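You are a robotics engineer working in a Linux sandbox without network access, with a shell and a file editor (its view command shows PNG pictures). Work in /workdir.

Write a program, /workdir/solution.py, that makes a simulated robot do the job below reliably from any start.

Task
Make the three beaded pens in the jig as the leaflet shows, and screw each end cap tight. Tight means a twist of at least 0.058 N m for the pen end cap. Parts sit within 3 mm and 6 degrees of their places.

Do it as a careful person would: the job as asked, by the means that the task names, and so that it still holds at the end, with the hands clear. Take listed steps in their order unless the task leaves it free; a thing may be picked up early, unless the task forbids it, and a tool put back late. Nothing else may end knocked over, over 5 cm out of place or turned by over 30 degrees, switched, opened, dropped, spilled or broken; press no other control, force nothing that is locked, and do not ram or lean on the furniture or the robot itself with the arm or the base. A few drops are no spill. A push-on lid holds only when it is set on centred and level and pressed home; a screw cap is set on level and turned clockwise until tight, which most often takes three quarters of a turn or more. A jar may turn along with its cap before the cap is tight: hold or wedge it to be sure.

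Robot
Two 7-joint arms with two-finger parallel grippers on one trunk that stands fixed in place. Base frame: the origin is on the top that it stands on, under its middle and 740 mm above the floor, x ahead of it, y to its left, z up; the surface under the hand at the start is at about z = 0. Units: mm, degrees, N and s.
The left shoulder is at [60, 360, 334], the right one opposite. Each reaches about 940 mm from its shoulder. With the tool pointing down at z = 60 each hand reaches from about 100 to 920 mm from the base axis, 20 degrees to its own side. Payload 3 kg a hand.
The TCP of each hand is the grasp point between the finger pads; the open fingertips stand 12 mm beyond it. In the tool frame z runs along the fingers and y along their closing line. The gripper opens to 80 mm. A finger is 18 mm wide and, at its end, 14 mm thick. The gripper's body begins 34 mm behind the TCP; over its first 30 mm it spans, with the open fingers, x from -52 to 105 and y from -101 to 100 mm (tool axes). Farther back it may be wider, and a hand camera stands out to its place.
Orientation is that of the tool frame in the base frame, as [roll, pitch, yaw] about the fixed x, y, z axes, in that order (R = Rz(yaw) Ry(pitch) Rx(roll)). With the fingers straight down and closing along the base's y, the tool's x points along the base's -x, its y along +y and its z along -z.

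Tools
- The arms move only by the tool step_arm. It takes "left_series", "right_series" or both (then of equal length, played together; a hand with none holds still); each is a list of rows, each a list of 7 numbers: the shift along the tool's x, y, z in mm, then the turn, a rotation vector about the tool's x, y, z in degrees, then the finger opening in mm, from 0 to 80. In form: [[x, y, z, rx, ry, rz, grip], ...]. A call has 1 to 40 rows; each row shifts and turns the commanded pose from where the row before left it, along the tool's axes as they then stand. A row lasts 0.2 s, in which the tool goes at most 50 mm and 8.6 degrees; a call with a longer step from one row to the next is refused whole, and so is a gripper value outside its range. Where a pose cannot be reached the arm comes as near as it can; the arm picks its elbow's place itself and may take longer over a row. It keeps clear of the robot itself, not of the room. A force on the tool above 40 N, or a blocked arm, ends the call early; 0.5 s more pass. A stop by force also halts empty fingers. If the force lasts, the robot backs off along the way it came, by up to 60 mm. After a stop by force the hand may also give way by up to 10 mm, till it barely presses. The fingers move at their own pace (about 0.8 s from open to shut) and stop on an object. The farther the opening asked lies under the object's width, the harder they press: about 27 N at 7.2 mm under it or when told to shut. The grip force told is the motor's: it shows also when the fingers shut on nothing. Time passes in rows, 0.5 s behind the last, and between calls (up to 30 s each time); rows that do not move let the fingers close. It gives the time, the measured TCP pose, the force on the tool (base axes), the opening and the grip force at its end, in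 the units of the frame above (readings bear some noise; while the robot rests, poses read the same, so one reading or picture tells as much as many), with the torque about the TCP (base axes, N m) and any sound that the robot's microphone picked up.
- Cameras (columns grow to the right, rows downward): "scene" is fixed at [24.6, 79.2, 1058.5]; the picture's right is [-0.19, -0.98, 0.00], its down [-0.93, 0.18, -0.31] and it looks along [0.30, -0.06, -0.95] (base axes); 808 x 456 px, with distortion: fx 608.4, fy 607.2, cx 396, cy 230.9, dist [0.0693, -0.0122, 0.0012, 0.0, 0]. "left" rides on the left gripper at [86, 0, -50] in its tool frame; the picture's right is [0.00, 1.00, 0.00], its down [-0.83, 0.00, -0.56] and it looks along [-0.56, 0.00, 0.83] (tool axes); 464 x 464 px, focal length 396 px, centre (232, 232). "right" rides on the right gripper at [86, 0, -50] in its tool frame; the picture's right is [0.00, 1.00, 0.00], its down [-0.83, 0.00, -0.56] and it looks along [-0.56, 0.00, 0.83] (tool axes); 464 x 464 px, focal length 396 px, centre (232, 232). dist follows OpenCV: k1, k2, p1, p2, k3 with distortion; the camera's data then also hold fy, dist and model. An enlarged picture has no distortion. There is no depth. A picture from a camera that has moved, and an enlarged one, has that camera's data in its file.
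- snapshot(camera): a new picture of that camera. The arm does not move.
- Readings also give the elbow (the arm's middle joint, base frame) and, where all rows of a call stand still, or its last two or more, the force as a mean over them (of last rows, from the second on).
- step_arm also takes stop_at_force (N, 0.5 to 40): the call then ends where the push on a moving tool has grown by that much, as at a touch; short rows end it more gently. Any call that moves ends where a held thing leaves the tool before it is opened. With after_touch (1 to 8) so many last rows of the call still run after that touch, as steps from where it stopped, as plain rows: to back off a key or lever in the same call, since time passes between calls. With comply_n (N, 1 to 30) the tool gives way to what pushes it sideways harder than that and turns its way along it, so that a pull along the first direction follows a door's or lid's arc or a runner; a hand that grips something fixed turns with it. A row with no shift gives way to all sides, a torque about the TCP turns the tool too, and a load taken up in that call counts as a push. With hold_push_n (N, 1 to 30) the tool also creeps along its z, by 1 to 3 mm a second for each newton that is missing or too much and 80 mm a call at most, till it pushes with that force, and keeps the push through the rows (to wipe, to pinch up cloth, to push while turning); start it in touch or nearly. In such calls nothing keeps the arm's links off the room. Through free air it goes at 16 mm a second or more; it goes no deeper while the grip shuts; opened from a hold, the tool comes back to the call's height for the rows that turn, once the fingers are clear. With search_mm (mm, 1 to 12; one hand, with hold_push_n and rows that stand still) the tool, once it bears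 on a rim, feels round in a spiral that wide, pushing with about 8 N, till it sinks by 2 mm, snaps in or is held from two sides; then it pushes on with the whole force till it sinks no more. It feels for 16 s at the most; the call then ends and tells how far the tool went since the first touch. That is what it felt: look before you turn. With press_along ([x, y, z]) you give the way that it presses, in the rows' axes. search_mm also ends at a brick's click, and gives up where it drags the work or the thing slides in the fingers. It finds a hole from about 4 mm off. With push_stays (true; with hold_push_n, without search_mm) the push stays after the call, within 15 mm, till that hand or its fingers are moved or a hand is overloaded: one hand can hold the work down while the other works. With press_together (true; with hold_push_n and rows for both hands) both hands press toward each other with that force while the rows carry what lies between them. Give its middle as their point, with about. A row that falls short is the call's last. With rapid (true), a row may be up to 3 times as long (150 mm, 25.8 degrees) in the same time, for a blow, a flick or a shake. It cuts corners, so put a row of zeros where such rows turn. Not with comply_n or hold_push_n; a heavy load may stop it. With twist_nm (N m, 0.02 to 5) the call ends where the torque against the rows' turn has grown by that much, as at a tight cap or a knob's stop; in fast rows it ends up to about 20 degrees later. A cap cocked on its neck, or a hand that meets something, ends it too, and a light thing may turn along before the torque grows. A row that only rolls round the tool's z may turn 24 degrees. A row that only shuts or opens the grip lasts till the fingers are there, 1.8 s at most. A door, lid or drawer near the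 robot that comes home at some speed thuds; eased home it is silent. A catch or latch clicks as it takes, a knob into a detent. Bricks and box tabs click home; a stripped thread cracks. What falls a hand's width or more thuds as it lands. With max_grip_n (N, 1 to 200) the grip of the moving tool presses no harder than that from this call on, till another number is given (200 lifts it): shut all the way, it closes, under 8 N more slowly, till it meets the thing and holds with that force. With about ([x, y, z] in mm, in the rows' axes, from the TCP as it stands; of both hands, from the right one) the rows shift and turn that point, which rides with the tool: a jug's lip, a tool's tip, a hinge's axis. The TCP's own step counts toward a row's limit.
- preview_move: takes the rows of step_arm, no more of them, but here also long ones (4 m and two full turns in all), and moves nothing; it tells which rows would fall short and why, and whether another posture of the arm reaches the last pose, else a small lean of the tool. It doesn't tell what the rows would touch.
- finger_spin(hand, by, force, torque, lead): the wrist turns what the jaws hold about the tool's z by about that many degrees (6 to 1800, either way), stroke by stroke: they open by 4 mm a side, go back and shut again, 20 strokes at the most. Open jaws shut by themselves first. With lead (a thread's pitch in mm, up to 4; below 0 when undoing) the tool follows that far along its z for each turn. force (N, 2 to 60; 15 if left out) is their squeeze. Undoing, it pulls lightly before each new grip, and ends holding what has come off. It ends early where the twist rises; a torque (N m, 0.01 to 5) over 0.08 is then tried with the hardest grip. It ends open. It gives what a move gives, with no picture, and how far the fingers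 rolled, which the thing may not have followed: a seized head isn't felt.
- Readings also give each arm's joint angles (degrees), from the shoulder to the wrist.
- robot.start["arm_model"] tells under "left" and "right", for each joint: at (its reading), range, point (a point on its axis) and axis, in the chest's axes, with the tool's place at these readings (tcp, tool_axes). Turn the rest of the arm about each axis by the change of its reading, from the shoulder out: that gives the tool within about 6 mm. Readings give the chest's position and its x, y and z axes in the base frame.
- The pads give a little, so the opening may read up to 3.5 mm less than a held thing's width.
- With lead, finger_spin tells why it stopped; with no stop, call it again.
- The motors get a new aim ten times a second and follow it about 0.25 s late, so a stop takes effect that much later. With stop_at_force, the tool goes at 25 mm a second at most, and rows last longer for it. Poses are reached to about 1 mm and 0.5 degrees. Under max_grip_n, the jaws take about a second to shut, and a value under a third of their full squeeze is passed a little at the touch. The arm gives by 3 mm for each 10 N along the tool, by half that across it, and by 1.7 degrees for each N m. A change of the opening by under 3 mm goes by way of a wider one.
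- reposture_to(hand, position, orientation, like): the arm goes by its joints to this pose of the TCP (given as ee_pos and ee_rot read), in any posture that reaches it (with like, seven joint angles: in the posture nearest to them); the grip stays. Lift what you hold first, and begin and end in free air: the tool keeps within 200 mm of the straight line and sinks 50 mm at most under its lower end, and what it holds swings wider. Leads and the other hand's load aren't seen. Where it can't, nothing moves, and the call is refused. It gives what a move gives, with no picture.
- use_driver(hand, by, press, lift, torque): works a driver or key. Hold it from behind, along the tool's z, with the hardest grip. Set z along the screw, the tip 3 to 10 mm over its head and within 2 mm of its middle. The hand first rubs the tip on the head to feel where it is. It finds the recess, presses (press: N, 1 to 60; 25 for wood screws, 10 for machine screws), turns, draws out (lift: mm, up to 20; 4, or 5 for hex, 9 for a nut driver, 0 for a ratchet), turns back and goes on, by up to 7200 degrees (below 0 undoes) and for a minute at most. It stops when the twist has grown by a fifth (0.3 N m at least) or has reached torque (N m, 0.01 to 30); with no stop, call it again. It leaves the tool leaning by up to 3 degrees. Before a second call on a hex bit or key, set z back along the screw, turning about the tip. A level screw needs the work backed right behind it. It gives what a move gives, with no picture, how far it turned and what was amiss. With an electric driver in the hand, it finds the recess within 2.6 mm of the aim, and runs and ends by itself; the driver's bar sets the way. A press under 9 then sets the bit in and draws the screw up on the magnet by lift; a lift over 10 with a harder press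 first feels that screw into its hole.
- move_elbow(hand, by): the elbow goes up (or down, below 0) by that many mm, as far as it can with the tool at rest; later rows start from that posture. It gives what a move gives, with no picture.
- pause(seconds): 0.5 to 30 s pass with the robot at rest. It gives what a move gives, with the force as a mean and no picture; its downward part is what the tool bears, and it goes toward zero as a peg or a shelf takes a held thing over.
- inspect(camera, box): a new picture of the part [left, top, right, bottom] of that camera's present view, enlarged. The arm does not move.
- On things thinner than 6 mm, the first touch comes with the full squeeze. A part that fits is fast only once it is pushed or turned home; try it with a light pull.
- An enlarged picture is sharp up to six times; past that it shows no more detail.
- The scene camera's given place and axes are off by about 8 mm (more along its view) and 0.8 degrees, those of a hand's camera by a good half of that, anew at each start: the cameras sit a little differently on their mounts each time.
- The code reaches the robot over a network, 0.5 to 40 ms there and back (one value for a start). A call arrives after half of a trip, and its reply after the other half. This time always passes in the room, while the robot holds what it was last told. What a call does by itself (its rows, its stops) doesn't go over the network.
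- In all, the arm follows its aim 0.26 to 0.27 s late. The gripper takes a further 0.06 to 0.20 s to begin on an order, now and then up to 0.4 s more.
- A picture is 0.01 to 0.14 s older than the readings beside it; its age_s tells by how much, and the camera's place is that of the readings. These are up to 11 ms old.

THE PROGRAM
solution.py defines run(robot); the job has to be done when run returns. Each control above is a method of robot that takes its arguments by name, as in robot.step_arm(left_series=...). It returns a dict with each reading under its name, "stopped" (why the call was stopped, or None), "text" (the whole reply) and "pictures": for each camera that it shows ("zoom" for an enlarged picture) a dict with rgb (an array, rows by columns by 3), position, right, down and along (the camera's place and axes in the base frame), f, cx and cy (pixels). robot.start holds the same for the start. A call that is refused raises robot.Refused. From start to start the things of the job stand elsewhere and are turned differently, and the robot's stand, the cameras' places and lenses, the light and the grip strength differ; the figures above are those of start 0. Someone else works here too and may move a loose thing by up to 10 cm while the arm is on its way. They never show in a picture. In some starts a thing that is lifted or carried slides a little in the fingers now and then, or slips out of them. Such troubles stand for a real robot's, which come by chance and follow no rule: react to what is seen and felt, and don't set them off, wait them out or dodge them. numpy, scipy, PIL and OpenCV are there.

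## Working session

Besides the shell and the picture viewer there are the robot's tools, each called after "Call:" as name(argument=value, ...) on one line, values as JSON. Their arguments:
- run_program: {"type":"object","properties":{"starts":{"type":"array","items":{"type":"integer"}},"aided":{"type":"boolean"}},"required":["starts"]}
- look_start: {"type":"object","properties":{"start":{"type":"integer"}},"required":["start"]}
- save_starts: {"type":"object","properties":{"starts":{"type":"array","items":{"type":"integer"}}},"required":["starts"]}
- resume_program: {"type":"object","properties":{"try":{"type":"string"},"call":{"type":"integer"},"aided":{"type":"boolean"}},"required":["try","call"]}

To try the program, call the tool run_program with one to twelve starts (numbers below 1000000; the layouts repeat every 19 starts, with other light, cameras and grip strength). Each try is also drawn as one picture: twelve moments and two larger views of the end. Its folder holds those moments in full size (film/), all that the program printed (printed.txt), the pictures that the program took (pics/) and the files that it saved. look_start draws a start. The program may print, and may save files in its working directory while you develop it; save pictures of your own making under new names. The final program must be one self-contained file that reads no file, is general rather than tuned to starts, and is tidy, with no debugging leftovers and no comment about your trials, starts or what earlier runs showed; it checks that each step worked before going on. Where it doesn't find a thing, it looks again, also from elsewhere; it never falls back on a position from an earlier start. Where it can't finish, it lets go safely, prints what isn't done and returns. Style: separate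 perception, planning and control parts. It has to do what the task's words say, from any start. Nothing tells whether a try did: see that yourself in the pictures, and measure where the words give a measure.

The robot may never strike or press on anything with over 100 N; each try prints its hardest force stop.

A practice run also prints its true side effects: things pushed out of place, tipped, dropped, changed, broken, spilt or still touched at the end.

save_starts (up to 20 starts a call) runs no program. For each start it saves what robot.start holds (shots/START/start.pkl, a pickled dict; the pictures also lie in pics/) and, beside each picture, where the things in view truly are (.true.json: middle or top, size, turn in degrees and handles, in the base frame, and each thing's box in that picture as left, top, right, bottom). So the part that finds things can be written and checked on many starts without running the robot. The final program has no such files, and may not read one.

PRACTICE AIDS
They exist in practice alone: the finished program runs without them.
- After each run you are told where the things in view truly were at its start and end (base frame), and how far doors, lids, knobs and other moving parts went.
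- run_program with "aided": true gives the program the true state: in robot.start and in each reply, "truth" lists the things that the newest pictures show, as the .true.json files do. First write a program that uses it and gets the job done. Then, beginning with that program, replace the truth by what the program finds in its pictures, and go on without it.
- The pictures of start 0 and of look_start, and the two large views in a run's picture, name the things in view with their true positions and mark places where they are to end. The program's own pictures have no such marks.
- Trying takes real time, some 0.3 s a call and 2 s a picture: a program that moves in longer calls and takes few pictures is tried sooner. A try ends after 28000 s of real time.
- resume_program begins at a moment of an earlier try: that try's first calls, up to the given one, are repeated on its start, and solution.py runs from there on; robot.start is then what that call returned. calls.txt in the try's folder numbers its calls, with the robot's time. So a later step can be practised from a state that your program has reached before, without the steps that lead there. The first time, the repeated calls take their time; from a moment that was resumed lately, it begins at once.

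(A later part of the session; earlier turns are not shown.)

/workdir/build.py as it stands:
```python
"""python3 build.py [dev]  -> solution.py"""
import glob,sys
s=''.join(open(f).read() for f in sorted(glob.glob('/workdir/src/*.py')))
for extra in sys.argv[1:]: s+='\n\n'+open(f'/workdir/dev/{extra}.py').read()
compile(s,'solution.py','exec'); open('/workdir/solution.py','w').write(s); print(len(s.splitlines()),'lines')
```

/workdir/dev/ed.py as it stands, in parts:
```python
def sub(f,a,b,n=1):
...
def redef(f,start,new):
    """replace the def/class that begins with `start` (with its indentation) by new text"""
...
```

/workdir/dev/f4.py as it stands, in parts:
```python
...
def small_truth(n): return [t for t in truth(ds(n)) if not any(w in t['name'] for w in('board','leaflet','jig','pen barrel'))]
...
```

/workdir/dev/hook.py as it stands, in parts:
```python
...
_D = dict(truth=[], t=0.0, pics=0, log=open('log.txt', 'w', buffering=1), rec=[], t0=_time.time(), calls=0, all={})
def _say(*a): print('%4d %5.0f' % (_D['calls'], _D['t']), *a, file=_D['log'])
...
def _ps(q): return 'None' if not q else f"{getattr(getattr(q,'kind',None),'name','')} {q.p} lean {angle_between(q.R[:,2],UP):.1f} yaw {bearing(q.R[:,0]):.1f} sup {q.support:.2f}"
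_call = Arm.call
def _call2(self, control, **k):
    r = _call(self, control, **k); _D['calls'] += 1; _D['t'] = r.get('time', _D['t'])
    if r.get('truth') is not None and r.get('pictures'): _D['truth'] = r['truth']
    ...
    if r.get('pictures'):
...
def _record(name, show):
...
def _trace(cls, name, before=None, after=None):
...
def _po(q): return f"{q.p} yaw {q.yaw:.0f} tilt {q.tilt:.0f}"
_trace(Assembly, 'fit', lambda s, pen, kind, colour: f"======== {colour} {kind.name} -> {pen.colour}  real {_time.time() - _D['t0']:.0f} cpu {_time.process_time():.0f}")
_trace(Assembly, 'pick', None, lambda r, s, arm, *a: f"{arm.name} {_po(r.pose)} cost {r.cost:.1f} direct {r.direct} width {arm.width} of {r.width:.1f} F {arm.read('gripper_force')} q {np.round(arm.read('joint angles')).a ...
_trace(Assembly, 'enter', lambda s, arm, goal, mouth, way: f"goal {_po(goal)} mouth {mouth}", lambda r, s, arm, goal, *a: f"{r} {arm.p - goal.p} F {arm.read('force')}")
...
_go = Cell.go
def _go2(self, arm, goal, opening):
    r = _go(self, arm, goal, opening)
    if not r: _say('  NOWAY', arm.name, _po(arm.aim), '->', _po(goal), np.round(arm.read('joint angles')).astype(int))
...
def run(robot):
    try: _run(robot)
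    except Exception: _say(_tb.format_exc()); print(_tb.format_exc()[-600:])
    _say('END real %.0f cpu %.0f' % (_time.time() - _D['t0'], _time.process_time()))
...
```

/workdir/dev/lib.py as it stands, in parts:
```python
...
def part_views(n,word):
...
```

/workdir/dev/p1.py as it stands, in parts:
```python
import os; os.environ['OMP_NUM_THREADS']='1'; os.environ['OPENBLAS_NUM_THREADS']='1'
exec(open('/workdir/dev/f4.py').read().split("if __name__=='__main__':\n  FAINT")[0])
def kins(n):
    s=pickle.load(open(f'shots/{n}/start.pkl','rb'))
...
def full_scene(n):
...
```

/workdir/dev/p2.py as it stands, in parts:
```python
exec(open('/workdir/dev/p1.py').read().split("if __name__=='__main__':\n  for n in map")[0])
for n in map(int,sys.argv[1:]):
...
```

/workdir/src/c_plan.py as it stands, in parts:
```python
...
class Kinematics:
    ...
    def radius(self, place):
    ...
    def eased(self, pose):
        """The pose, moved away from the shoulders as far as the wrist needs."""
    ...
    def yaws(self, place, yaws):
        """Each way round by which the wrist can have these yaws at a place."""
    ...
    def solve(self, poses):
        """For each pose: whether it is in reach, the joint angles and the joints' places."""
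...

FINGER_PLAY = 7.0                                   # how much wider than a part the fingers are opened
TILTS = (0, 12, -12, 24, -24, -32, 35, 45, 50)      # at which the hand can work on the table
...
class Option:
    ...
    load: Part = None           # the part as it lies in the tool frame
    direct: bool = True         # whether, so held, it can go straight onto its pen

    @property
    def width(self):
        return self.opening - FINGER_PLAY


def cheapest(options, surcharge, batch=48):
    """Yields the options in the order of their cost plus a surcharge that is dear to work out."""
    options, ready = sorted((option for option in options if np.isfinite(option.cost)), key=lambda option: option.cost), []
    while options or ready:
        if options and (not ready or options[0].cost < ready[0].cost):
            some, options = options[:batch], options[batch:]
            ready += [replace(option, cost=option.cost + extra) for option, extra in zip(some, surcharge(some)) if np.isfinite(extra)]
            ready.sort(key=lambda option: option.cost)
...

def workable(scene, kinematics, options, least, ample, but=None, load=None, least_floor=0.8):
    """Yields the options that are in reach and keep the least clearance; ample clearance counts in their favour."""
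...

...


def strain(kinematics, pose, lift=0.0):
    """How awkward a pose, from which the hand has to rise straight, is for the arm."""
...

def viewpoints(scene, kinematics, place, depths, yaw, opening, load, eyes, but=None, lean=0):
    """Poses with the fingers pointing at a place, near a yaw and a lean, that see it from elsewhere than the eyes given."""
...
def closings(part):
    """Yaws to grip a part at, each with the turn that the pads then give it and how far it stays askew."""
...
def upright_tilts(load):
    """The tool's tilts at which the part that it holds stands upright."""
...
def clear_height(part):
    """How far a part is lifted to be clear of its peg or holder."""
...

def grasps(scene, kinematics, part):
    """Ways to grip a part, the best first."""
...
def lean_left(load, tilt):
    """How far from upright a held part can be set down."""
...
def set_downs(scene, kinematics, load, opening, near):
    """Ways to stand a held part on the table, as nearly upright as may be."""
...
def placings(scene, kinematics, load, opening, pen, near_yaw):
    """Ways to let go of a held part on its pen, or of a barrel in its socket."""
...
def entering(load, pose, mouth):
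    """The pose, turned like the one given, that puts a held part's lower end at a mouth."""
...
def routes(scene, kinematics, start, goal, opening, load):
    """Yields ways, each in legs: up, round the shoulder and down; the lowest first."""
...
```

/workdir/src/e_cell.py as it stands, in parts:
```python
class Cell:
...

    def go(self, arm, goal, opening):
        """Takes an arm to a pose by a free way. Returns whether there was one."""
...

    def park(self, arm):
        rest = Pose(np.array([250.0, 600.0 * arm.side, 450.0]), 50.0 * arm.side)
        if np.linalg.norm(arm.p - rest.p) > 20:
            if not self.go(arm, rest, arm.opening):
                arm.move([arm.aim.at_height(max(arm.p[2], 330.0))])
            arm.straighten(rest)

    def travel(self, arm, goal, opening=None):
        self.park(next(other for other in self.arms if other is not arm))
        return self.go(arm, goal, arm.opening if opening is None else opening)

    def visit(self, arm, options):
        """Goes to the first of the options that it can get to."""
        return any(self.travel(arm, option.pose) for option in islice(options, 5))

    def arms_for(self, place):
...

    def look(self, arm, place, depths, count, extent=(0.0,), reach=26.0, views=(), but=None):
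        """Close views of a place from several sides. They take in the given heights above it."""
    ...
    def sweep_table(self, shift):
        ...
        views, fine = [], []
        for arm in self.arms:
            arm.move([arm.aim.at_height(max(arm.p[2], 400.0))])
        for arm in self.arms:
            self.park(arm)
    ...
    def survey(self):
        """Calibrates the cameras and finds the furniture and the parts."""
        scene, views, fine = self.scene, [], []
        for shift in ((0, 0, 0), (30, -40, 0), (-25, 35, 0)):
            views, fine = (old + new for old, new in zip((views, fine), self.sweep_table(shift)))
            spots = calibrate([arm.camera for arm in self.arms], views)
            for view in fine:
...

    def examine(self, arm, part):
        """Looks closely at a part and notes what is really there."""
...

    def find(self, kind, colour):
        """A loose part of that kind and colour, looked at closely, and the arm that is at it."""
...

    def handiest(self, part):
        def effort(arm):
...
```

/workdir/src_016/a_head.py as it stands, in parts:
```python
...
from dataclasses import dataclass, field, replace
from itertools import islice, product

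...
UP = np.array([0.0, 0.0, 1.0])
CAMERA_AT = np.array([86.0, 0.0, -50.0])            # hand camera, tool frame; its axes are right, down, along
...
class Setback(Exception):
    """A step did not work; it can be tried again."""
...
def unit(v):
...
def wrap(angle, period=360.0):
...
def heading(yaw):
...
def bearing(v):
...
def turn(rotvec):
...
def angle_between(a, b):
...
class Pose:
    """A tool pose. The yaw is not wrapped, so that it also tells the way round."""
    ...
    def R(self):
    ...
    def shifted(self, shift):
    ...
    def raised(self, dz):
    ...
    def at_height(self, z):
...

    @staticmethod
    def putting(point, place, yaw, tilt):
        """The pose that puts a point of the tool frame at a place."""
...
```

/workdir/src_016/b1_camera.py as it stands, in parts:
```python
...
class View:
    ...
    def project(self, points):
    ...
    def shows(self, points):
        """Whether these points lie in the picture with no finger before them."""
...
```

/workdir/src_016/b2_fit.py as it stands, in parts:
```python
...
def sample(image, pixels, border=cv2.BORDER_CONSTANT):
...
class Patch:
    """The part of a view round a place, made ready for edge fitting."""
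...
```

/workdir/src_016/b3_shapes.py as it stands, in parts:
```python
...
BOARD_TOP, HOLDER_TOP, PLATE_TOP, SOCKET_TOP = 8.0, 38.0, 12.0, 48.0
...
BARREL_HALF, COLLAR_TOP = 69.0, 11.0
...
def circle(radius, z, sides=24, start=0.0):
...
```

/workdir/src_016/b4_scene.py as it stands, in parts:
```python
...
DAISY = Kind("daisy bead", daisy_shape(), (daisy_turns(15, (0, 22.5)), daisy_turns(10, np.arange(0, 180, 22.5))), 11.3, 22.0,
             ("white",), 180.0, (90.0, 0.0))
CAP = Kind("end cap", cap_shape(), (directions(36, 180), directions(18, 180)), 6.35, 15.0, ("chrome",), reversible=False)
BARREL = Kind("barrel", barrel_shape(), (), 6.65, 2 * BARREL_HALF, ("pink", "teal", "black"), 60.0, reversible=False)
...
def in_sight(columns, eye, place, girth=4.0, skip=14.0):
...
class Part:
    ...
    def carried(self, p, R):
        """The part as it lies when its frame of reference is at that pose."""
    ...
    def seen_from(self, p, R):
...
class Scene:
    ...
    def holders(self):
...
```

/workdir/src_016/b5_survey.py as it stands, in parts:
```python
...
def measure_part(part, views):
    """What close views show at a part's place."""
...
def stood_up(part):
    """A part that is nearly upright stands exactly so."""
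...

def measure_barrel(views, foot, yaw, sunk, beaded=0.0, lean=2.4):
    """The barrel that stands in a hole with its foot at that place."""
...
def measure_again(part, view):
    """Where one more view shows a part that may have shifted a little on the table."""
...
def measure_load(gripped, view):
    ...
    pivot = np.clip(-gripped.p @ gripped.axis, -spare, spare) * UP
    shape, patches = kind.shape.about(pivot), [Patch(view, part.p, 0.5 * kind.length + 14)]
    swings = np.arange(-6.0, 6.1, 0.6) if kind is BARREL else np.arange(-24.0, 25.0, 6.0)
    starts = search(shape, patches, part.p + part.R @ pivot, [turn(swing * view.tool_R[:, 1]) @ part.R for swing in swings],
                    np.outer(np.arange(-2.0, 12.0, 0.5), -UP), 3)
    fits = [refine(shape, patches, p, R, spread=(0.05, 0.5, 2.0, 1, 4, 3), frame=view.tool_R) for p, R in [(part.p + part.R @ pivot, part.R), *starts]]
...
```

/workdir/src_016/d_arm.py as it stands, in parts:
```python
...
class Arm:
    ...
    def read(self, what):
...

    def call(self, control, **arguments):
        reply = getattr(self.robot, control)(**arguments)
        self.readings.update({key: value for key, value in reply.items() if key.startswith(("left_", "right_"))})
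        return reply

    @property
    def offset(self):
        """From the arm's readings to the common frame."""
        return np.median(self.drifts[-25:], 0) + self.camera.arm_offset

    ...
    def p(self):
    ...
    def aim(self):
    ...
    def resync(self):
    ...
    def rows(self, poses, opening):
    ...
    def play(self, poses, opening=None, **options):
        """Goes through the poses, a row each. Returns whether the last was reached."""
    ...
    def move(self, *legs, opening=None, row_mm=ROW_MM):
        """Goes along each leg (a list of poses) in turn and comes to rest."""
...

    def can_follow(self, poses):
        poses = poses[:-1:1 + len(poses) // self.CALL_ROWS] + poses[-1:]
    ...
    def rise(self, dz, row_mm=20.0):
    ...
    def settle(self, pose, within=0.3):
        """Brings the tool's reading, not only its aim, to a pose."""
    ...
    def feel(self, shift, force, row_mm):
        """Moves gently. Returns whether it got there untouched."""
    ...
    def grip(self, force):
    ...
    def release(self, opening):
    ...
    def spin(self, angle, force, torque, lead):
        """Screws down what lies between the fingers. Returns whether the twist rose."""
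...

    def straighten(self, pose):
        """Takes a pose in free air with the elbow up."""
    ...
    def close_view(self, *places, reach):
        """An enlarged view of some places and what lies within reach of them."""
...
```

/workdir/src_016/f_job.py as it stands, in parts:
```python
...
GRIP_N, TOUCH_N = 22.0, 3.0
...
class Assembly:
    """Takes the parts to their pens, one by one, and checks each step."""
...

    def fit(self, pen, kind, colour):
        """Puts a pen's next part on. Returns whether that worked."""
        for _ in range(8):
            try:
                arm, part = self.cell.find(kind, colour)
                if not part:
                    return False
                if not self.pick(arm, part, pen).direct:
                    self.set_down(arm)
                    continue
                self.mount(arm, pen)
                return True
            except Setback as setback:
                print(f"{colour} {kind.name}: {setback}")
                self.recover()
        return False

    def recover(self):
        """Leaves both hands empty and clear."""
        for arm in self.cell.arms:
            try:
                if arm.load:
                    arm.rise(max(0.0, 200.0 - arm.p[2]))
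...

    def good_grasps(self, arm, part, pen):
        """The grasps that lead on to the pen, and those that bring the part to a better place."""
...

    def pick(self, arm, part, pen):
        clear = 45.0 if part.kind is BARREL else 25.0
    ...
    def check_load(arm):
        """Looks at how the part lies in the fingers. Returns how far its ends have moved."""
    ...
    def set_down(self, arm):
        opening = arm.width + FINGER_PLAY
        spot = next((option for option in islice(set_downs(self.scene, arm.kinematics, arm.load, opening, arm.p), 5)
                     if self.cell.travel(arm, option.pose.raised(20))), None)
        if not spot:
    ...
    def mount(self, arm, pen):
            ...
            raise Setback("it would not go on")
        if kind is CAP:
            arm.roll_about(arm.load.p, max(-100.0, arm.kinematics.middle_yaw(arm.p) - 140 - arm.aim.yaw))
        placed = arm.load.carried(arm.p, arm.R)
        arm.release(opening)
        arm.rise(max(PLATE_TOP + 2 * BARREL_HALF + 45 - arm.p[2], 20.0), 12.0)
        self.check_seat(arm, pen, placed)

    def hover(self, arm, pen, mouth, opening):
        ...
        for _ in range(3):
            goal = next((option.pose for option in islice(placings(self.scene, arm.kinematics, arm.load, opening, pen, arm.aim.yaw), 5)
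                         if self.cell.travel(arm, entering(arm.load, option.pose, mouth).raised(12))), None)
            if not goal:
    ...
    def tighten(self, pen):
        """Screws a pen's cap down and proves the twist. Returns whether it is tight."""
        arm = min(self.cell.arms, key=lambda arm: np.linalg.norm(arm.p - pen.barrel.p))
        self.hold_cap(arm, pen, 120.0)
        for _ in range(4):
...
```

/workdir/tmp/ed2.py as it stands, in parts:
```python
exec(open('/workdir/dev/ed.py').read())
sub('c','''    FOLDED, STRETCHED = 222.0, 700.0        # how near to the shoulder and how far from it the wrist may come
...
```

```bash
cd /workdir && cat > tmp/ed3.py <<'E'
exec(open('/workdir/dev/ed.py').read())
# ---- planning
redef('c','def grasps(scene','''
def holds(scene, part, tilt):
    """Where in the tool frame a part can lie when it is gripped at a tilt, and how much worse than the best place that is."""
    if part.kind is BARREL:
        return [(np.array([aside, 0.0, 0.0]), abs(aside) / 2.5) for aside in (0, 3, -3)]
    c, s, found = np.cos(np.radians(tilt)), np.sin(np.radians(tilt)), []
    levels = {scene.level(part.p + shift) for shift in circle(22.0, 0.0, 8) if scene.level(part.p + shift) > scene.level(part.p)}
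    for level, aside in product({scene.level(part.p), *levels}, (0, 3, -3)):
        x = float(np.clip(aside - tilt / 7, -6, 6))
        z = max(3.0, (12 * c + 9 * abs(s) + 1.7 + level - part.p[2] + x * s) / c)
        shallow = max(z - (10.0 if part.kind is DAISY else 7.0), 0.0)
        found += [(np.array([x, 0.0, z]), abs(aside) / 2.5 + z / 20 + min(shallow ** 2 / 2, 1.5 * shallow))] if shallow < 7.5 else []
    return found


def grasps(scene, kinematics, part):
    """Ways to grip a part, the best first."""
    options, kind = [], part.kind
    place = part.tip - 25 * part.axis if kind is BARREL else part.p
    places = [(tilt, *hold) for tilt in TILTS for hold in holds(scene, part, tilt)]
    for yaw, squaring, askew in closings(part):
        squared = replace(part, R=squaring @ part.R)
        width = 3.0 if kind is BARREL else 2 * np.abs(kind.shape.points @ squared.R.T @ heading(yaw + 90)).max()
        for way, (tilt, point, poor) in product(kinematics.yaws(place, [yaw]), places):
            pose = Pose.putting(point, place, way, tilt)
            cost = abs(tilt) / 20 + poor + strain(kinematics, pose, clear_height(part)) + (kind is DAISY and width > 15) / 2
            if np.isfinite(cost):
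                load = squared.seen_from(pose.p, pose.R)
                tilts = [abs(tilt) for tilt in upright_tilts(load) if askew < 6 and poor < 4.5]
                if tilts:
                    options.append(Option(cost + askew / 2 + tilts[0] / 25 + 2 * (kind is CAP and tilts[0] > 5), pose, width + FINGER_PLAY, load))
                if kind is not BARREL:
                    options.append(Option(cost + 9 + min(askew, 8) / 2 + lean_left(load, tilt) / 8, pose, width + FINGER_PLAY, load, direct=False))
    return workable(scene, kinematics, options, 0.8, 5.0, but=part)
''')
sub('c',"FINGER_PLAY = 7.0  ","FINGER_PLAY = 6.0  ")
redef('c','def viewpoints(','''
def viewpoints(scene, kinematics, place, depths, yaw, opening, load, eyes, but=None, lean=0, along=None):
    """Poses with the fingers pointing at a place, near a yaw and a lean, that see it from elsewhere
    than the eyes given, and if so asked from along a line."""
    screens, options = scene.screens(but), []
    for (rank, depth), tilt, way in product(enumerate(depths), (0, -20, 20, 40, -35, 55), kinematics.yaws(place, yaw + np.arange(-180, 180, 20))):
        pose = Pose.putting([0, 0, depth], place, way, tilt)
        eye = pose.p + pose.R @ CAMERA_AT
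        apart = min([angle_between(eye - place, other - place) for other in eyes], default=90.0)
        cost = rank + abs(tilt - lean) / 15 + abs(way - yaw) / 80 + (max(38 - apart, 0) / 9) ** 2 + strain(kinematics, pose)
        options.append(Option(cost if along is None else cost / 4 - 15 * abs(unit(eye - place) @ along), pose, opening))
    return (option for option in workable(scene, kinematics, options, 8.0, 14.0, load=load)
            if in_sight(screens, option.pose.p + option.pose.R @ CAMERA_AT, place, skip=20.0))
''')
sub('c','''def workable(scene''','''def distinct(options, most):
    """Yields options, so many at the most, that differ clearly from those before them."""
    given = []
    for option in options:
        if not any(option.pose.near(other) for other in given):
            given.append(option.pose)
            yield option
            if len(given) == most:
                return


def workable(scene''')
sub('a','''    @staticmethod
    def putting(''','''    def near(self, other):
        return np.linalg.norm(self.p - other.p) < 30 and abs(self.yaw - other.yaw) < 12 and abs(self.tilt - other.tilt) < 4

    @staticmethod
    def putting(''')
# ---- perception
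sub('b5','''def measure_barrel(views''','''def find_hole(daisy, views):
    """A daisy's hole runs through one of four pairs of petals. Returns the daisy turned to the likeliest
    of them, and a line to look along if no view shows the hole yet."""
    findings = []
    for roll in (0, 45, 90, 135):
        turned, dark, seen = replace(daisy, R=daisy.R @ turn([0, roll, 0])), 0.0, 0.0
        for view, end in product(views, (1, -1)):
            spots = turned.p + [[x, y, 10.9 * end] for y in (-3.5, -0.8, 0.8, 3.5) for x in (-0.5, 0.5)] @ turned.R.T
            facing = end * turned.axis @ unit(view.eye - turned.p)
            if facing > 0.35 and view.shows(spots).all():
                shades = sample(view.rgb, view.project(spots)).reshape(4, -1).mean(1)
                dark, seen = dark + facing * (1 - shades[1:3].mean() / max(shades[[0, 3]].min(), 1.0)), seen + facing
        findings.append(((dark + 0.02) / (seen + 0.2), seen, turned))
    darkness, _, likeliest = max(findings, key=lambda finding: finding[0])
    return likeliest, None if darkness > 0.14 else min(findings, key=lambda finding: finding[1])[2].axis


def measure_barrel(views''')
sub('b5',"np.arange(-2.0, 12.0, 0.5), -UP), 3)","np.arange(-2.0, 36.0 if kind is BARREL else 14.0, 0.5), -UP), 3)")
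sub('b5',"[Patch(view, part.p, 0.5 * kind.length + 14)]","[Patch(view, part.p, 0.7 * kind.length + 14)]")
E
python3 tmp/ed3.py; cat > dev/d2.py <<'E'
exec(open('/workdir/dev/p1.py').read().split("if __name__=='__main__':\n  for n in map")[0])
src=open('src/b5_survey.py').read(); a=src.index('def find_hole'); b=src.index('def measure_barrel')
exec(src[a:b].replace("    darkness, _,","    print([(round(f[0],2),round(f[1],1)) for f in findings],end=' ')\n    darkness, _,"))
for n in STARTS:
    sc,P=full_scene(n); q=[q for nm,q in P if 'daisy' in nm]
    for (nm,c),V in part_views(n,'daisy').items():
        t=[t for t in small_truth(n) if 'daisy' in t['name']][0]
        for VV in (V[:2],V):
            r,al=find_hole(q[0],VV); print(n,len(VV),'lean %.0f true %d'%(r.lean,t['tilt']),al is None)
E
python3 dev/d2.py | sed 's/np.float64//g';  (python3 dev/p2.py 0 2 4 8 9 10 > tmp/o1 2>&1 & python3 dev/p2.py 11 13 14 16 17 18 > tmp/o2 2>&1; wait); cat tmp/o1 tmp/o2
```

```text
[((0.53), (1.0)), ((0.01), (0.8)), (0.1, 0.0), ((0.01), (0.6))] 0 2 lean 0 true 0 True
[((0.53), (1.0)), ((0.01), (0.8)), (0.1, 0.0), ((0.01), (0.6))] 0 2 lean 0 true 0 True
[((0.65), (1.8)), ((0.01), (1.7)), ((0.0), (0.5)), ((0.03), (0.6))] 2 2 lean 0 true 180 True
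[((0.7), (3.6)), ((0.0), (2.9)), ((0.0), (0.5)), ((0.01), (1.9))] 2 4 lean 0 true 180 True
[((0.72), (1.8)), ((-0.02), (1.7)), ((0.06), (0.5)), ((0.02), (0.6))] 4 2 lean 0 true 0 True
[((0.74), (3.7)), ((-0.02), (2.9)), ((0.06), (0.5)), ((0.01), (2.0))] 4 4 lean 0 true 0 True
[((0.62), (1.0)), ((0.01), (0.6)), (0.1, 0.0), ((-0.05), (0.8))] 8 2 lean 0 true 180 True
[((0.67), (2.9)), ((0.01), (1.2)), ((-0.18), (0.4)), ((-0.09), (2.5))] 8 4 lean 0 true 180 True
[(0.1, 0.0), (0.1, 0.0), (0.1, 0.0), (0.1, 0.0)] 9 2 lean 90 true 90 False
[((0.1), (0.7)), ((-0.34), (0.6)), ((-0.32), (0.4)), (0.1, 0.0)] 9 5 lean 90 true 90 False
[((0.55), (1.9)), ((0.01), (1.6)), (0.1, 0.0), ((0.02), (1.1))] 10 2 lean 0 true 0 True
[((0.54), (3.7)), ((0.01), (2.4)), ((0.0), (0.4)), ((0.0), (2.9))] 10 4 lean 0 true 0 True
[((0.5), (0.6)), ((0.03), (0.5)), ((0.0), (1.7)), ((0.0), (1.8))] 11 2 lean 89 true 90 True
[((0.5), (0.6)), ((0.01), (1.1)), ((-0.0), (2.7)), ((0.0), (2.5))] 11 3 lean 89 true 90 True
[((0.67), (2.0)), ((0.01), (1.4)), (0.1, 0.0), ((0.01), (1.4))] 13 2 lean 0 true 0 True
[((0.67), (2.9)), ((0.0), (2.3)), (0.1, 0.0), ((0.01), (1.9))] 13 3 lean 0 true 0 True
[((0.5), (1.2)), (0.1, 0.0), ((0.01), (1.5)), ((0.01), (1.9))] 14 2 lean 61 true 62 True
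[((0.5), (1.2)), ((0.03), (0.4)), ((0.01), (2.4)), ((0.01), (2.8))] 14 3 lean 61 true 62 True
[((0.55), (1.9)), ((0.01), (1.2)), (0.1, 0.0), ((0.01), (1.4))] 16 2 lean 0 true 0 True
[((0.58), (2.8)), ((0.01), (1.2)), ((0.03), (0.4)), ((0.0), (2.4))] 16 3 lean 0 true 0 True
[((0.73), (1.8)), ((-0.02), (1.5)), ((-0.0), (0.4)), ((0.01), (0.7))] 17 2 lean 0 true 0 True
[((0.7), (3.6)), ((-0.02), (3.0)), ((-0.03), (0.8)), ((0.0), (1.4))] 17 4 lean 0 true 0 True
[((0.56), (1.9)), ((0.0), (1.7)), ((-0.02), (0.4)), ((0.02), (1.0))] 18 2 lean 0 true 0 True
[((0.53), (5.2)), ((-0.0), (2.8)), ((-0.02), (1.2)), ((0.0), (4.2))] 18 7 lean 0 true 0 True
0  lantern [213. 395.] 0: c4.2 y9 t45 d1 -> y-23 t45 v58 h203 | c4.1 y189 t-12 d1 -> y157 t-12 v70 h202 | 
4 ound red [261. 383.] 81: c5.6 y-22 t35 d1 -> y-120 t-46 v64 h198 | c6.7 y158 t-12 d1 -> y105 t69 v55 h198 | 
4 d purple [216. 274.] 79: c17.6 y0 t45 d0 -> y-120 t-34 v52 h199 | c3.7 y164 t-12 d1 -> y105 t67 v50 h198 | 
8 und blue [397. 381.] 83: c3.6 y-105 t0 d1 -> y-120 t-83 v35 h198 | c5.7 y75 t-24 d1 -> y75 t59 v36 h198 | 
9 daisy    [318. 168.] 90: c4.9 y-135 t-12 d1 -> y-118 t78 v35 h197 | c5.0 y45 t12 d1 -> y242 t-78 v35 h197 | 
9 und pink [401.  86.] 0: c4.2 y-90 t-12 d1 -> y-90 t-12 v35 h205 | c4.2 y90 t12 d1 -> y90 t12 v35 h205 | 
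9  lantern [329. 368.] 89: c5.1 y-77 t24 d1 -> y-141 t-65 v53 h197 | c5.4 y103 t-24 d1 -> y84 t65 v40 h197 | 
10 nd green [381. -14.] 45: c28.0 y-15 t0 d0 -> y-45 t34 v48 h208 | c28.4 y-15 t0 d0 -> y30 t34 v48 h208 | 
10 d orange [225. 289.] 0: c4.6 y-75 t45 d1 -> y-45 t45 v52 h207 | c1.0 y120 t0 d1 -> NOPL v50 NOROUTE | 
10 und blue [150. 256.] 0: c4.9 y-75 t50 d1 -> y-30 t50 v52 h331 | c3.9 y120 t-24 d1 -> y180 t-24 v43 h206 | 
10  end cap [ 240. -375.] 0: c9.9 y30 t0 d1 -> y-30 t0 v41 NOROUTE | none | 
10  end cap [ 379. -497.] 164: none | c25.1 y-30 t-12 d0 -> NOPL v35 NOROUTE | 
11 daisy    [220. 299.] 89: c9.2 y16 t45 d1 -> y-90 t-44 v52 h198 | c4.5 y196 t-12 d1 -> y90 t77 v50 h196 | 
13 und pink [453. 234.] 81: c19.2 y-165 t0 d0 -> y-165 t79 v35 h198 | c20.0 y195 t0 d0 -> y165 t79 v35 h198 | 
13  end cap [ 126. -254.] 0: c5.3 y-150 t-32 d1 -> y-120 t-32 v40 h212 | c10.5 y105 t50 d1 -> y105 t50 v45 h471 | 
14 daisy    [295. 353.] 61: c21.3 y-63 t35 d0 -> NOPL v55 NOROUTE | c4.9 y117 t-12 d1 -> y186 t-73 v30 h207 | 
14  end cap [ 308. -412.] 0: c5.9 y-90 t-12 d1 -> y-90 t-12 v29 h210 | c4.7 y15 t24 d1 -> y75 t24 v50 h211 | 
16  end cap [ 201. -298.] 87: c10.2 y-179 t-12 d1 -> y-120 t75 v53 h201 | c19.6 y15 t45 d0 -> y105 t-42 v52 h206 | 
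16  end cap [ 247. -417.] 0: c3.7 y-135 t0 d1 -> y-135 t0 v55 NOROUTE | c6.0 y-45 t35 d1 -> y60 t35 v63 h212 | 
16  end cap [ 278. -467.] 0: c7.9 y-60 t-24 d1 -> y-60 t-24 v33 NOROUTE | c4.7 y-15 t24 d1 -> y60 t24 v50 h211 | 
17 und pink [413.   6.] 79: c3.5 y-19 t0 d1 -> y-135 t79 v35 h198 | c4.0 y-19 t0 d1 -> y45 t79 v35 h198 | 
17  end cap [ 192. -374.] 0: c6.4 y-150 t-24 d1 -> y-120 t-24 v36 h211 | c11.2 y30 t45 d1 -> y60 t45 v54 h471 | 
18 d orange [406. 448.] 61: c17.6 y-75 t0 d0 -> y-75 t54 v35 h201 | c31.2 y255 t35 d0 -> y165 t67 v36 h205 | 
```

```bash
cd /workdir && cat > tmp/ed4.py <<'E'
exec(open('/workdir/dev/ed.py').read())
redef('b5','def find_hole','''
def find_hole(daisy, views):
    """A daisy's hole runs through one of four pairs of petals. Returns the daisy turned to the
    likeliest of them, and whether the views clearly show a hole there."""
    findings = []
    for roll in (0, 45, 90, 135):
        turned, dark, seen = replace(daisy, R=daisy.R @ turn([0, roll, 0])), 0.02, 0.2
        for view, end in product(views, (1, -1)):
            spots = turned.p + [[x, y, 10.9 * end] for y in (-3.5, -0.8, 0.8, 3.5) for x in (-0.5, 0.5)] @ turned.R.T
            facing = end * turned.axis @ unit(view.eye - turned.p)
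            if facing > 0.35 and view.shows(spots).all():
                shades = sample(view.rgb, view.project(spots)).reshape(4, -1).mean(1)
                dark, seen = dark + facing * (1 - shades[1:3].mean() / max(shades[[0, 3]].min(), 1.0)), seen + facing
        findings.append((dark / seen, turned))
    darkness, likeliest = max(findings, key=lambda finding: finding[0])
    return stood_up(likeliest), darkness > 0.22
''')
sub('a','from itertools import islice, product','from heapq import merge\nfrom itertools import islice, product')
sub('c','''    direct: bool = True         # whether, so held, it can go straight onto its pen
''','''    direct: bool = True         # whether, so held, it can go straight onto its pen
    arm: object = None
''')
# ---- arm
redef('d','def call(self','''
    def call(self, control, **arguments):
        try:
            reply = getattr(self.robot, control)(**arguments)
        except self.robot.Refused as refusal:
            raise Setback(f"the robot refused: {refusal}") from None
        self.readings.update({key: value for key, value in reply.items() if key.startswith(("left_", "right_"))})
        return reply
''')
redef('d','def straighten(self','''
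    @property
    def swivelled(self):
        """Whether the elbow has wandered far to a side."""
        return abs(self.read("joint angles")[2]) > 50

    def straighten(self, pose):
        """Takes an untilted pose in free air with the elbow up."""
        self.call("reposture_to", hand=self.name, position=pose.p.tolist(), orientation=[180.0, 0.0, wrap(pose.yaw + 180.0)],
                  like=self.kinematics.solve([pose])[1][0].tolist())
        self.resync()
''')
# ---- cell
redef('e','def go(self','''
    def go(self, arm, goal, opening, then=()):
        """Takes an arm by a free way to a pose from which it can go on to others. Returns whether there was one."""
        for legs in routes(self.scene, arm.kinematics, arm.aim, goal, max(opening, arm.width), arm.load):
            if arm.can_follow(sum(legs, []), then):
                arm.move(*legs, opening=opening)
                return True
        return False
''')
redef('d','def can_follow','''
    def can_follow(self, poses, then):
        poses = [*poses[:-1:1 + len(poses) // (self.CALL_ROWS - 1 - len(then))], poses[-1], *then]
        reply = self.robot.preview_move(**{f"{self.name}_series": self.rows(poses, self.opening)})
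        return "fall short" not in reply["text"]
''')
redef('e','def park(self','''
    def park(self, arm):
        """Takes an arm out of the other's way and puts its elbow up."""
        rest = Pose(np.array([500.0, 590.0 * arm.side, 450.0]), 10.0 * arm.side)
        if np.linalg.norm(arm.p - rest.p) > 20:
            if not self.go(arm, rest, arm.opening):
                arm.play([arm.kinematics.eased(arm.aim.at_height(z)) for z in np.arange(arm.p[2], max(arm.p[2] + 1, 380.0), 15.0)])
            if arm.swivelled or np.linalg.norm(arm.p - rest.p) > 20:
                arm.straighten(rest)
''')
redef('e','def travel(self','''
    def travel(self, arm, goal, opening=None, then=()):
        self.park(self.other(arm))
        return self.go(arm, goal, arm.opening if opening is None else opening, then)

    def other(self, arm):
        return self.arms[arm is self.arms[0]]
''')
sub('e',"for option in islice(options, 5))","for option in distinct(options, 12))")
redef('e','def look(self','''
    def look(self, arm, place, depths, count, extent=(0.0,), reach=26.0, views=(), but=None, along=None):
        """Close views of a place from several sides. They take in the given heights above it."""
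        views = list(views)
        for _ in range(count):
            eyes = [view.eye for view in views]
            if self.visit(arm, viewpoints(self.scene, arm.kinematics, place, depths, arm.aim.yaw, arm.width, arm.load, eyes, but, along=along)):
                views.append(arm.close_view(*(place + np.outer(extent, UP)), reach=reach))
        return views
''')
sub('e','''        for arm in self.arms:
            arm.move([arm.aim.at_height(max(arm.p[2], 400.0))])
''','')
sub('e','''        scene, views, fine = self.scene, [], []
''','''        scene, views, fine = self.scene, [], []
        for arm in self.arms:
            arm.move([arm.aim.at_height(max(arm.p[2], 400.0))])
''')
redef('e','def examine(self','''
    def look_at_part(self, arms, part, count, views=(), along=None):
        """Adds so many close views of a loose part, by the first arm that can."""
        place, depths, extent, reach = (part.tip, (45, 90), (0, -75), 14.0) if part.kind is BARREL else (part.p, (110, 180, 260), (0,), 26.0)
        wanted = len(views) + count
        for arm in arms:
            views = self.look(arm, place, depths, wanted - len(views), extent, reach, views, part, along)
        return views

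    def examine(self, arm, part):
        """Looks closely at a part and notes what is really there."""
        scene, arms = self.scene, (arm, self.other(arm))
        views = self.look_at_part(arms, part, 2)
        if not views:
            seen = None
        elif part.kind is BARREL:
            foot = min(scene.holders(), key=lambda foot: np.linalg.norm(foot - part.p))
            seen = measure_barrel(views, foot, bearing(part.R[:, 0]), HOLDER_TOP - BOARD_TOP)
            seen = seen if seen.support > 0.25 else None
        else:
            seen = measure_part(part, views)
            if not seen or seen.lean > 0 or seen.support < 0.55:
                views = self.look_at_part(arms, part, 1, views)
                seen = measure_part(seen or part, views)
            for _ in range(3 if seen and seen.kind is DAISY else 0):
                seen, clear = find_hole(seen, views)
                if clear:
                    break
                views = self.look_at_part(arms, part, 1, views, seen.axis)
        scene.parts = [other for other in scene.parts if other is not part
                       and not (seen and np.linalg.norm((other.p - seen.p)[:2]) < 9)] + ([seen] if seen else [])
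        if not seen:
            self.blanks.append(part.p)
            self.lost_at = part.p if part.sure else self.lost_at
        return seen
''')
redef('e','def find(self','''
    def find(self, kind, colour, pen):
        """A loose part of that kind and colour for a pen, looked at closely."""
        searches = self.searches()
        for _ in range(16):
            candidates = self.scene.candidates(kind, colour)
            if not candidates and next(searches, True):
                break
            for part in candidates[:1]:
                grasp = next(self.grasps(part, pen), None)
                arm = grasp.arm if grasp else self.arms_for(part.p)[0]
                if arm.swivelled:
                    self.park(arm)
                seen = self.examine(arm, part)
                if seen in self.scene.candidates(kind, colour):
                    return seen
        return None
''')
redef('e','def handiest','''
    def grasps(self, part, pen):
        """Both arms' grasps that lead on to the pen or bring the part to a better place, the best first."""
        def of(arm):
            leads_on = {}
            far = abs(arm.kinematics.radius(part.p) - 490) / 150 + 0.7 * (arm.p[2] > 400)
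            for option in islice(grasps(self.scene, arm.kinematics, part), 200):
                key = tuple(np.round(np.abs(option.load.axis) * 8)) + (round(abs(option.load.R[1, 0])),)
                if option.direct and key not in leads_on:
                    leads_on[key] = any(placings(self.scene, arm.kinematics, option.load, option.opening, pen, option.pose.yaw))
                if not option.direct or leads_on[key]:
                    yield replace(option, cost=option.cost + far, arm=arm)

        return merge(*map(of, self.arms), key=lambda option: option.cost)
''')
# ---- job
redef('f','def fit(self','''
    def fit(self, pen, kind, colour):
        """Puts a pen's next part on. Returns whether that worked."""
        failed = []
        for _ in range(10):
            try:
                part = self.cell.find(kind, colour, pen)
                if not part:
                    return False
                grasp = self.approach(part, pen, failed)
                failed.append(grasp.pose)
                self.pick(grasp, part)
                failed.pop()
                if grasp.direct:
                    self.mount(grasp.arm, pen)
                    return True
                self.set_down(grasp.arm)
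            except Setback as setback:
                print(f"{colour} {kind.name}: {setback}")
                self.recover()
        return False
''')
redef('f','def good_grasps','')
redef('f','def pick(self','''
    def approach(self, part, pen, failed):
        """Brings an open hand over a part, for a grasp that has not failed before. Returns the grasp."""
        options = (option for option in self.cell.grasps(part, pen) if not any(option.pose.near(pose) for pose in failed[-3:]))
        for grasp in distinct(options, 25):
            if self.cell.travel(grasp.arm, grasp.pose.raised(clear_height(part)), grasp.opening, then=[grasp.pose]):
                return grasp
        failed.clear()
        raise Setback("no way to grip it was found")

    def pick(self, grasp, part):
        arm, clear = grasp.arm, clear_height(part)
        arm.settle(grasp.pose.raised(clear))
        now = measure_again(part, arm.close_view(*part.ends, reach=16.0))
        if now.support < 0.25:
            raise Setback("it is no longer where it was seen")
        pose = grasp.pose.shifted((now.tip - part.tip if part.kind is BARREL else now.p - part.p) * [1, 1, 0])
        arm.settle(pose.raised(clear))
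        if not arm.feel(-clear * UP, 5.0, 4.0) and arm.p[2] > pose.p[2] + 2.5:
            raise Setback("the fingers met something")
        arm.grip(GRIP_N)
        if not -3.5 < arm.width - grasp.width < 2.5 or arm.width < 1.0:
            arm.release(grasp.opening)
            raise Setback("the fingers did not get it")
        self.scene.parts.remove(part)
        load = grasp.load.carried(pose.p, pose.R).seen_from(arm.p, arm.R)
        arm.load = arm.gripped = replace(load, p=load.p * [1, 0, 1])
        arm.rise(clear, 8.0)
        self.check_load(arm)
''')
sub('f',"islice(set_downs(self.scene, arm.kinematics, arm.load, opening, arm.p), 5)\n                     if self.cell.travel(arm, option.pose.raised(20)))",
 "distinct(set_downs(self.scene, arm.kinematics, arm.load, opening, arm.p), 12)\n                     if self.cell.travel(arm, option.pose.raised(20), then=[option.pose]))")
sub('f',"islice(placings(self.scene, arm.kinematics, arm.load, opening, pen, arm.aim.yaw), 5)\n                         if self.cell.travel(arm, entering(arm.load, option.pose, mouth).raised(12)))",
 "distinct(placings(self.scene, arm.kinematics, arm.load, opening, pen, arm.aim.yaw), 12)\n                         if self.cell.travel(arm, entering(arm.load, option.pose, mouth).raised(12), then=[option.pose]))")
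sub('f',"        if kind is CAP:\n            arm.roll_about","        if kind is CAP and goal.tilt == 0:\n            arm.roll_about")
sub('f',"        arm.rise(max(PLATE_TOP + 2 * BARREL_HALF + 45 - arm.p[2], 20.0), 12.0)\n","        arm.rise(max(PLATE_TOP + 2 * BARREL_HALF + 25 - arm.p[2], 20.0), 12.0)\n")
sub('f',"        arm = min(self.cell.arms, key=lambda arm: np.linalg.norm(arm.p - pen.barrel.p))\n",
 "        arm = min(self.cell.arms, key=lambda arm: abs(arm.kinematics.radius(pen.barrel.p) - 490) + 100 * (arm.p[2] > 400))\n        if arm.swivelled:\n            self.cell.park(arm)\n")
E
python3 tmp/ed4.py && python3 - <<'E'
s=open('/workdir/dev/hook.py').read()
s=s.replace('''_trace(Assembly, 'pick', None, lambda r, s, arm, *a: f"{arm.name} {_po(r.pose)} cost {r.cost:.1f} direct {r.direct} width {arm.width} of {r.width:.1f} F {arm.read('gripper_force')} q {np.round(arm.read('joint angles')).astype(int)}")''',
'''_trace(Assembly, 'approach', None, lambda r, *a: f"{r.arm.name} {_po(r.pose)} cost {r.cost:.1f} direct {r.direct} at {r.load.p} q {np.round(r.arm.read('joint angles')).astype(int)}")
_trace(Assembly, 'pick', None, lambda _, s, r, *a: f"width {r.arm.width} of {r.width:.1f} F {r.arm.read('gripper_force')}")
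_record('find_hole', lambda r, part, views: f"{len(views)}v {_ps(r[0])} clear {r[1]}")''')
s=s.replace("def _go2(self, arm, goal, opening):\n    r = _go(self, arm, goal, opening)","def _go2(self, arm, goal, opening, then=()):\n    r = _go(self, arm, goal, opening, then)")
s=s.replace("def _call2(self, control, **k):\n","class _Timeout(BaseException): pass\ndef _call2(self, control, **k):\n    if _time.time() - _D['t0'] > 2700: raise _Timeout()\n")
s=s.replace("    except Exception: _say","    except BaseException: _say")
open('/workdir/dev/hook.py','w').write(s)
E
cat > dev/tw.py <<'E'
import os
_START = int(os.getcwd().split('start')[-1]) if 'start' in os.getcwd() else -1
_say('cwd', os.getcwd())
def _yaws(arm):
    T = {t['name']: t for t in _D.get('last', []) if np.linalg.norm((t['centre'] - arm.p)[:2]) < 9 or 'jig' in t['name']}
    g = lambda w: next((t for n, t in T.items() if w in n), dict(yaw=np.nan, centre=[0, 0, np.nan], tilt=-1))
    return f"J {g('jig')['yaw']:.0f} B {g('pen barrel')['yaw']:.0f} z{g('pen barrel')['centre'][2]:.0f} t{g('pen barrel')['tilt']} rel {wrap(g('cap')['yaw'] - g('pen barrel')['yaw']):.0f}"
def _tighten(self, pen):
    arm = min(self.cell.arms, key=lambda arm: abs(arm.kinematics.radius(pen.barrel.p) - 490) + 100 * (arm.p[2] > 400))
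    push = (10, 20, 5)[BARREL.colours.index(pen.colour)]
    self.hold_cap(arm, pen, 120.0); _say('TW start', _yaws(arm))
    for _ in range(4):
        done = arm.spin(1440, 20.0, 0.05, 0.7); _say('TW spun', _yaws(arm))
        if done: break
    arm.rise(40)
    self.hold_cap(arm, pen, 20.0)
    zero = np.mean([arm.call('pause', seconds=0.5)[f'{arm.name}_moment'][2] for _ in range(20)])
    arm.grip(200.0); _say('TW grip', arm.read('gripper_force'), 'push', push, 'zero %.3f' % zero, _yaws(arm))
    def roll(a): arm.call('step_arm', **{f'{arm.name}_series': [[0, 0, 0, 0, 0, a, 0]] + [[0, 0, 0, 0, 0, 0, 0]]}, hold_push_n=push)
    for _ in range(3): roll(0)
    for k in range(16):
        roll(2.0); m = np.mean([arm.call('pause', seconds=0.5)[f'{arm.name}_moment'][2] for _ in range(6)]) - zero
        _say(f"TW {2 * k + 2} m {m:.3f} Fz {arm.read('force')[2]} z {arm.p[2]:.1f}", _yaws(arm))
        if m > 0.16: break
    arm.resync(); arm.release(22.0); arm.rise(40); arm.resync(); _say('TW end', _yaws(arm))
    return True
if _START in (11, 5, 19):
    Assembly.tighten = _tighten
    LEAFLET_STEPS = LEAFLET_STEPS[::4]
E
python3 build.py hook tw; python3 - <<'E'
import glob,os
print(os.listdir('/workdir/runs/016_start0'))
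E
```

```text
2227 lines
['log.txt', 'film', 'calls.txt', 'solution.py', 'rec.pkl', 'printed.txt', 'pics', 'film.png']
```

```bash
cd /workdir && python3 - <<'E'
s=open('dev/tw.py').read()
a=s.index('import os'); b=s.index('def _yaws'); s=s[b:]
s=s[:s.index('if _START in')]+'''_run2 = run
def run(robot):
    global LEAFLET_STEPS
    if any(abs(robot.start['left_ee_pos'][0] - x) < 0.4 for x in (625.6, 596.6)):
        Assembly.tighten = _tighten
        LEAFLET_STEPS = LEAFLET_STEPS[::4]
    _run2(robot)
'''
open('dev/tw.py','w').write(s)
E
python3 build.py hook tw
```

```text
2228 lines
```

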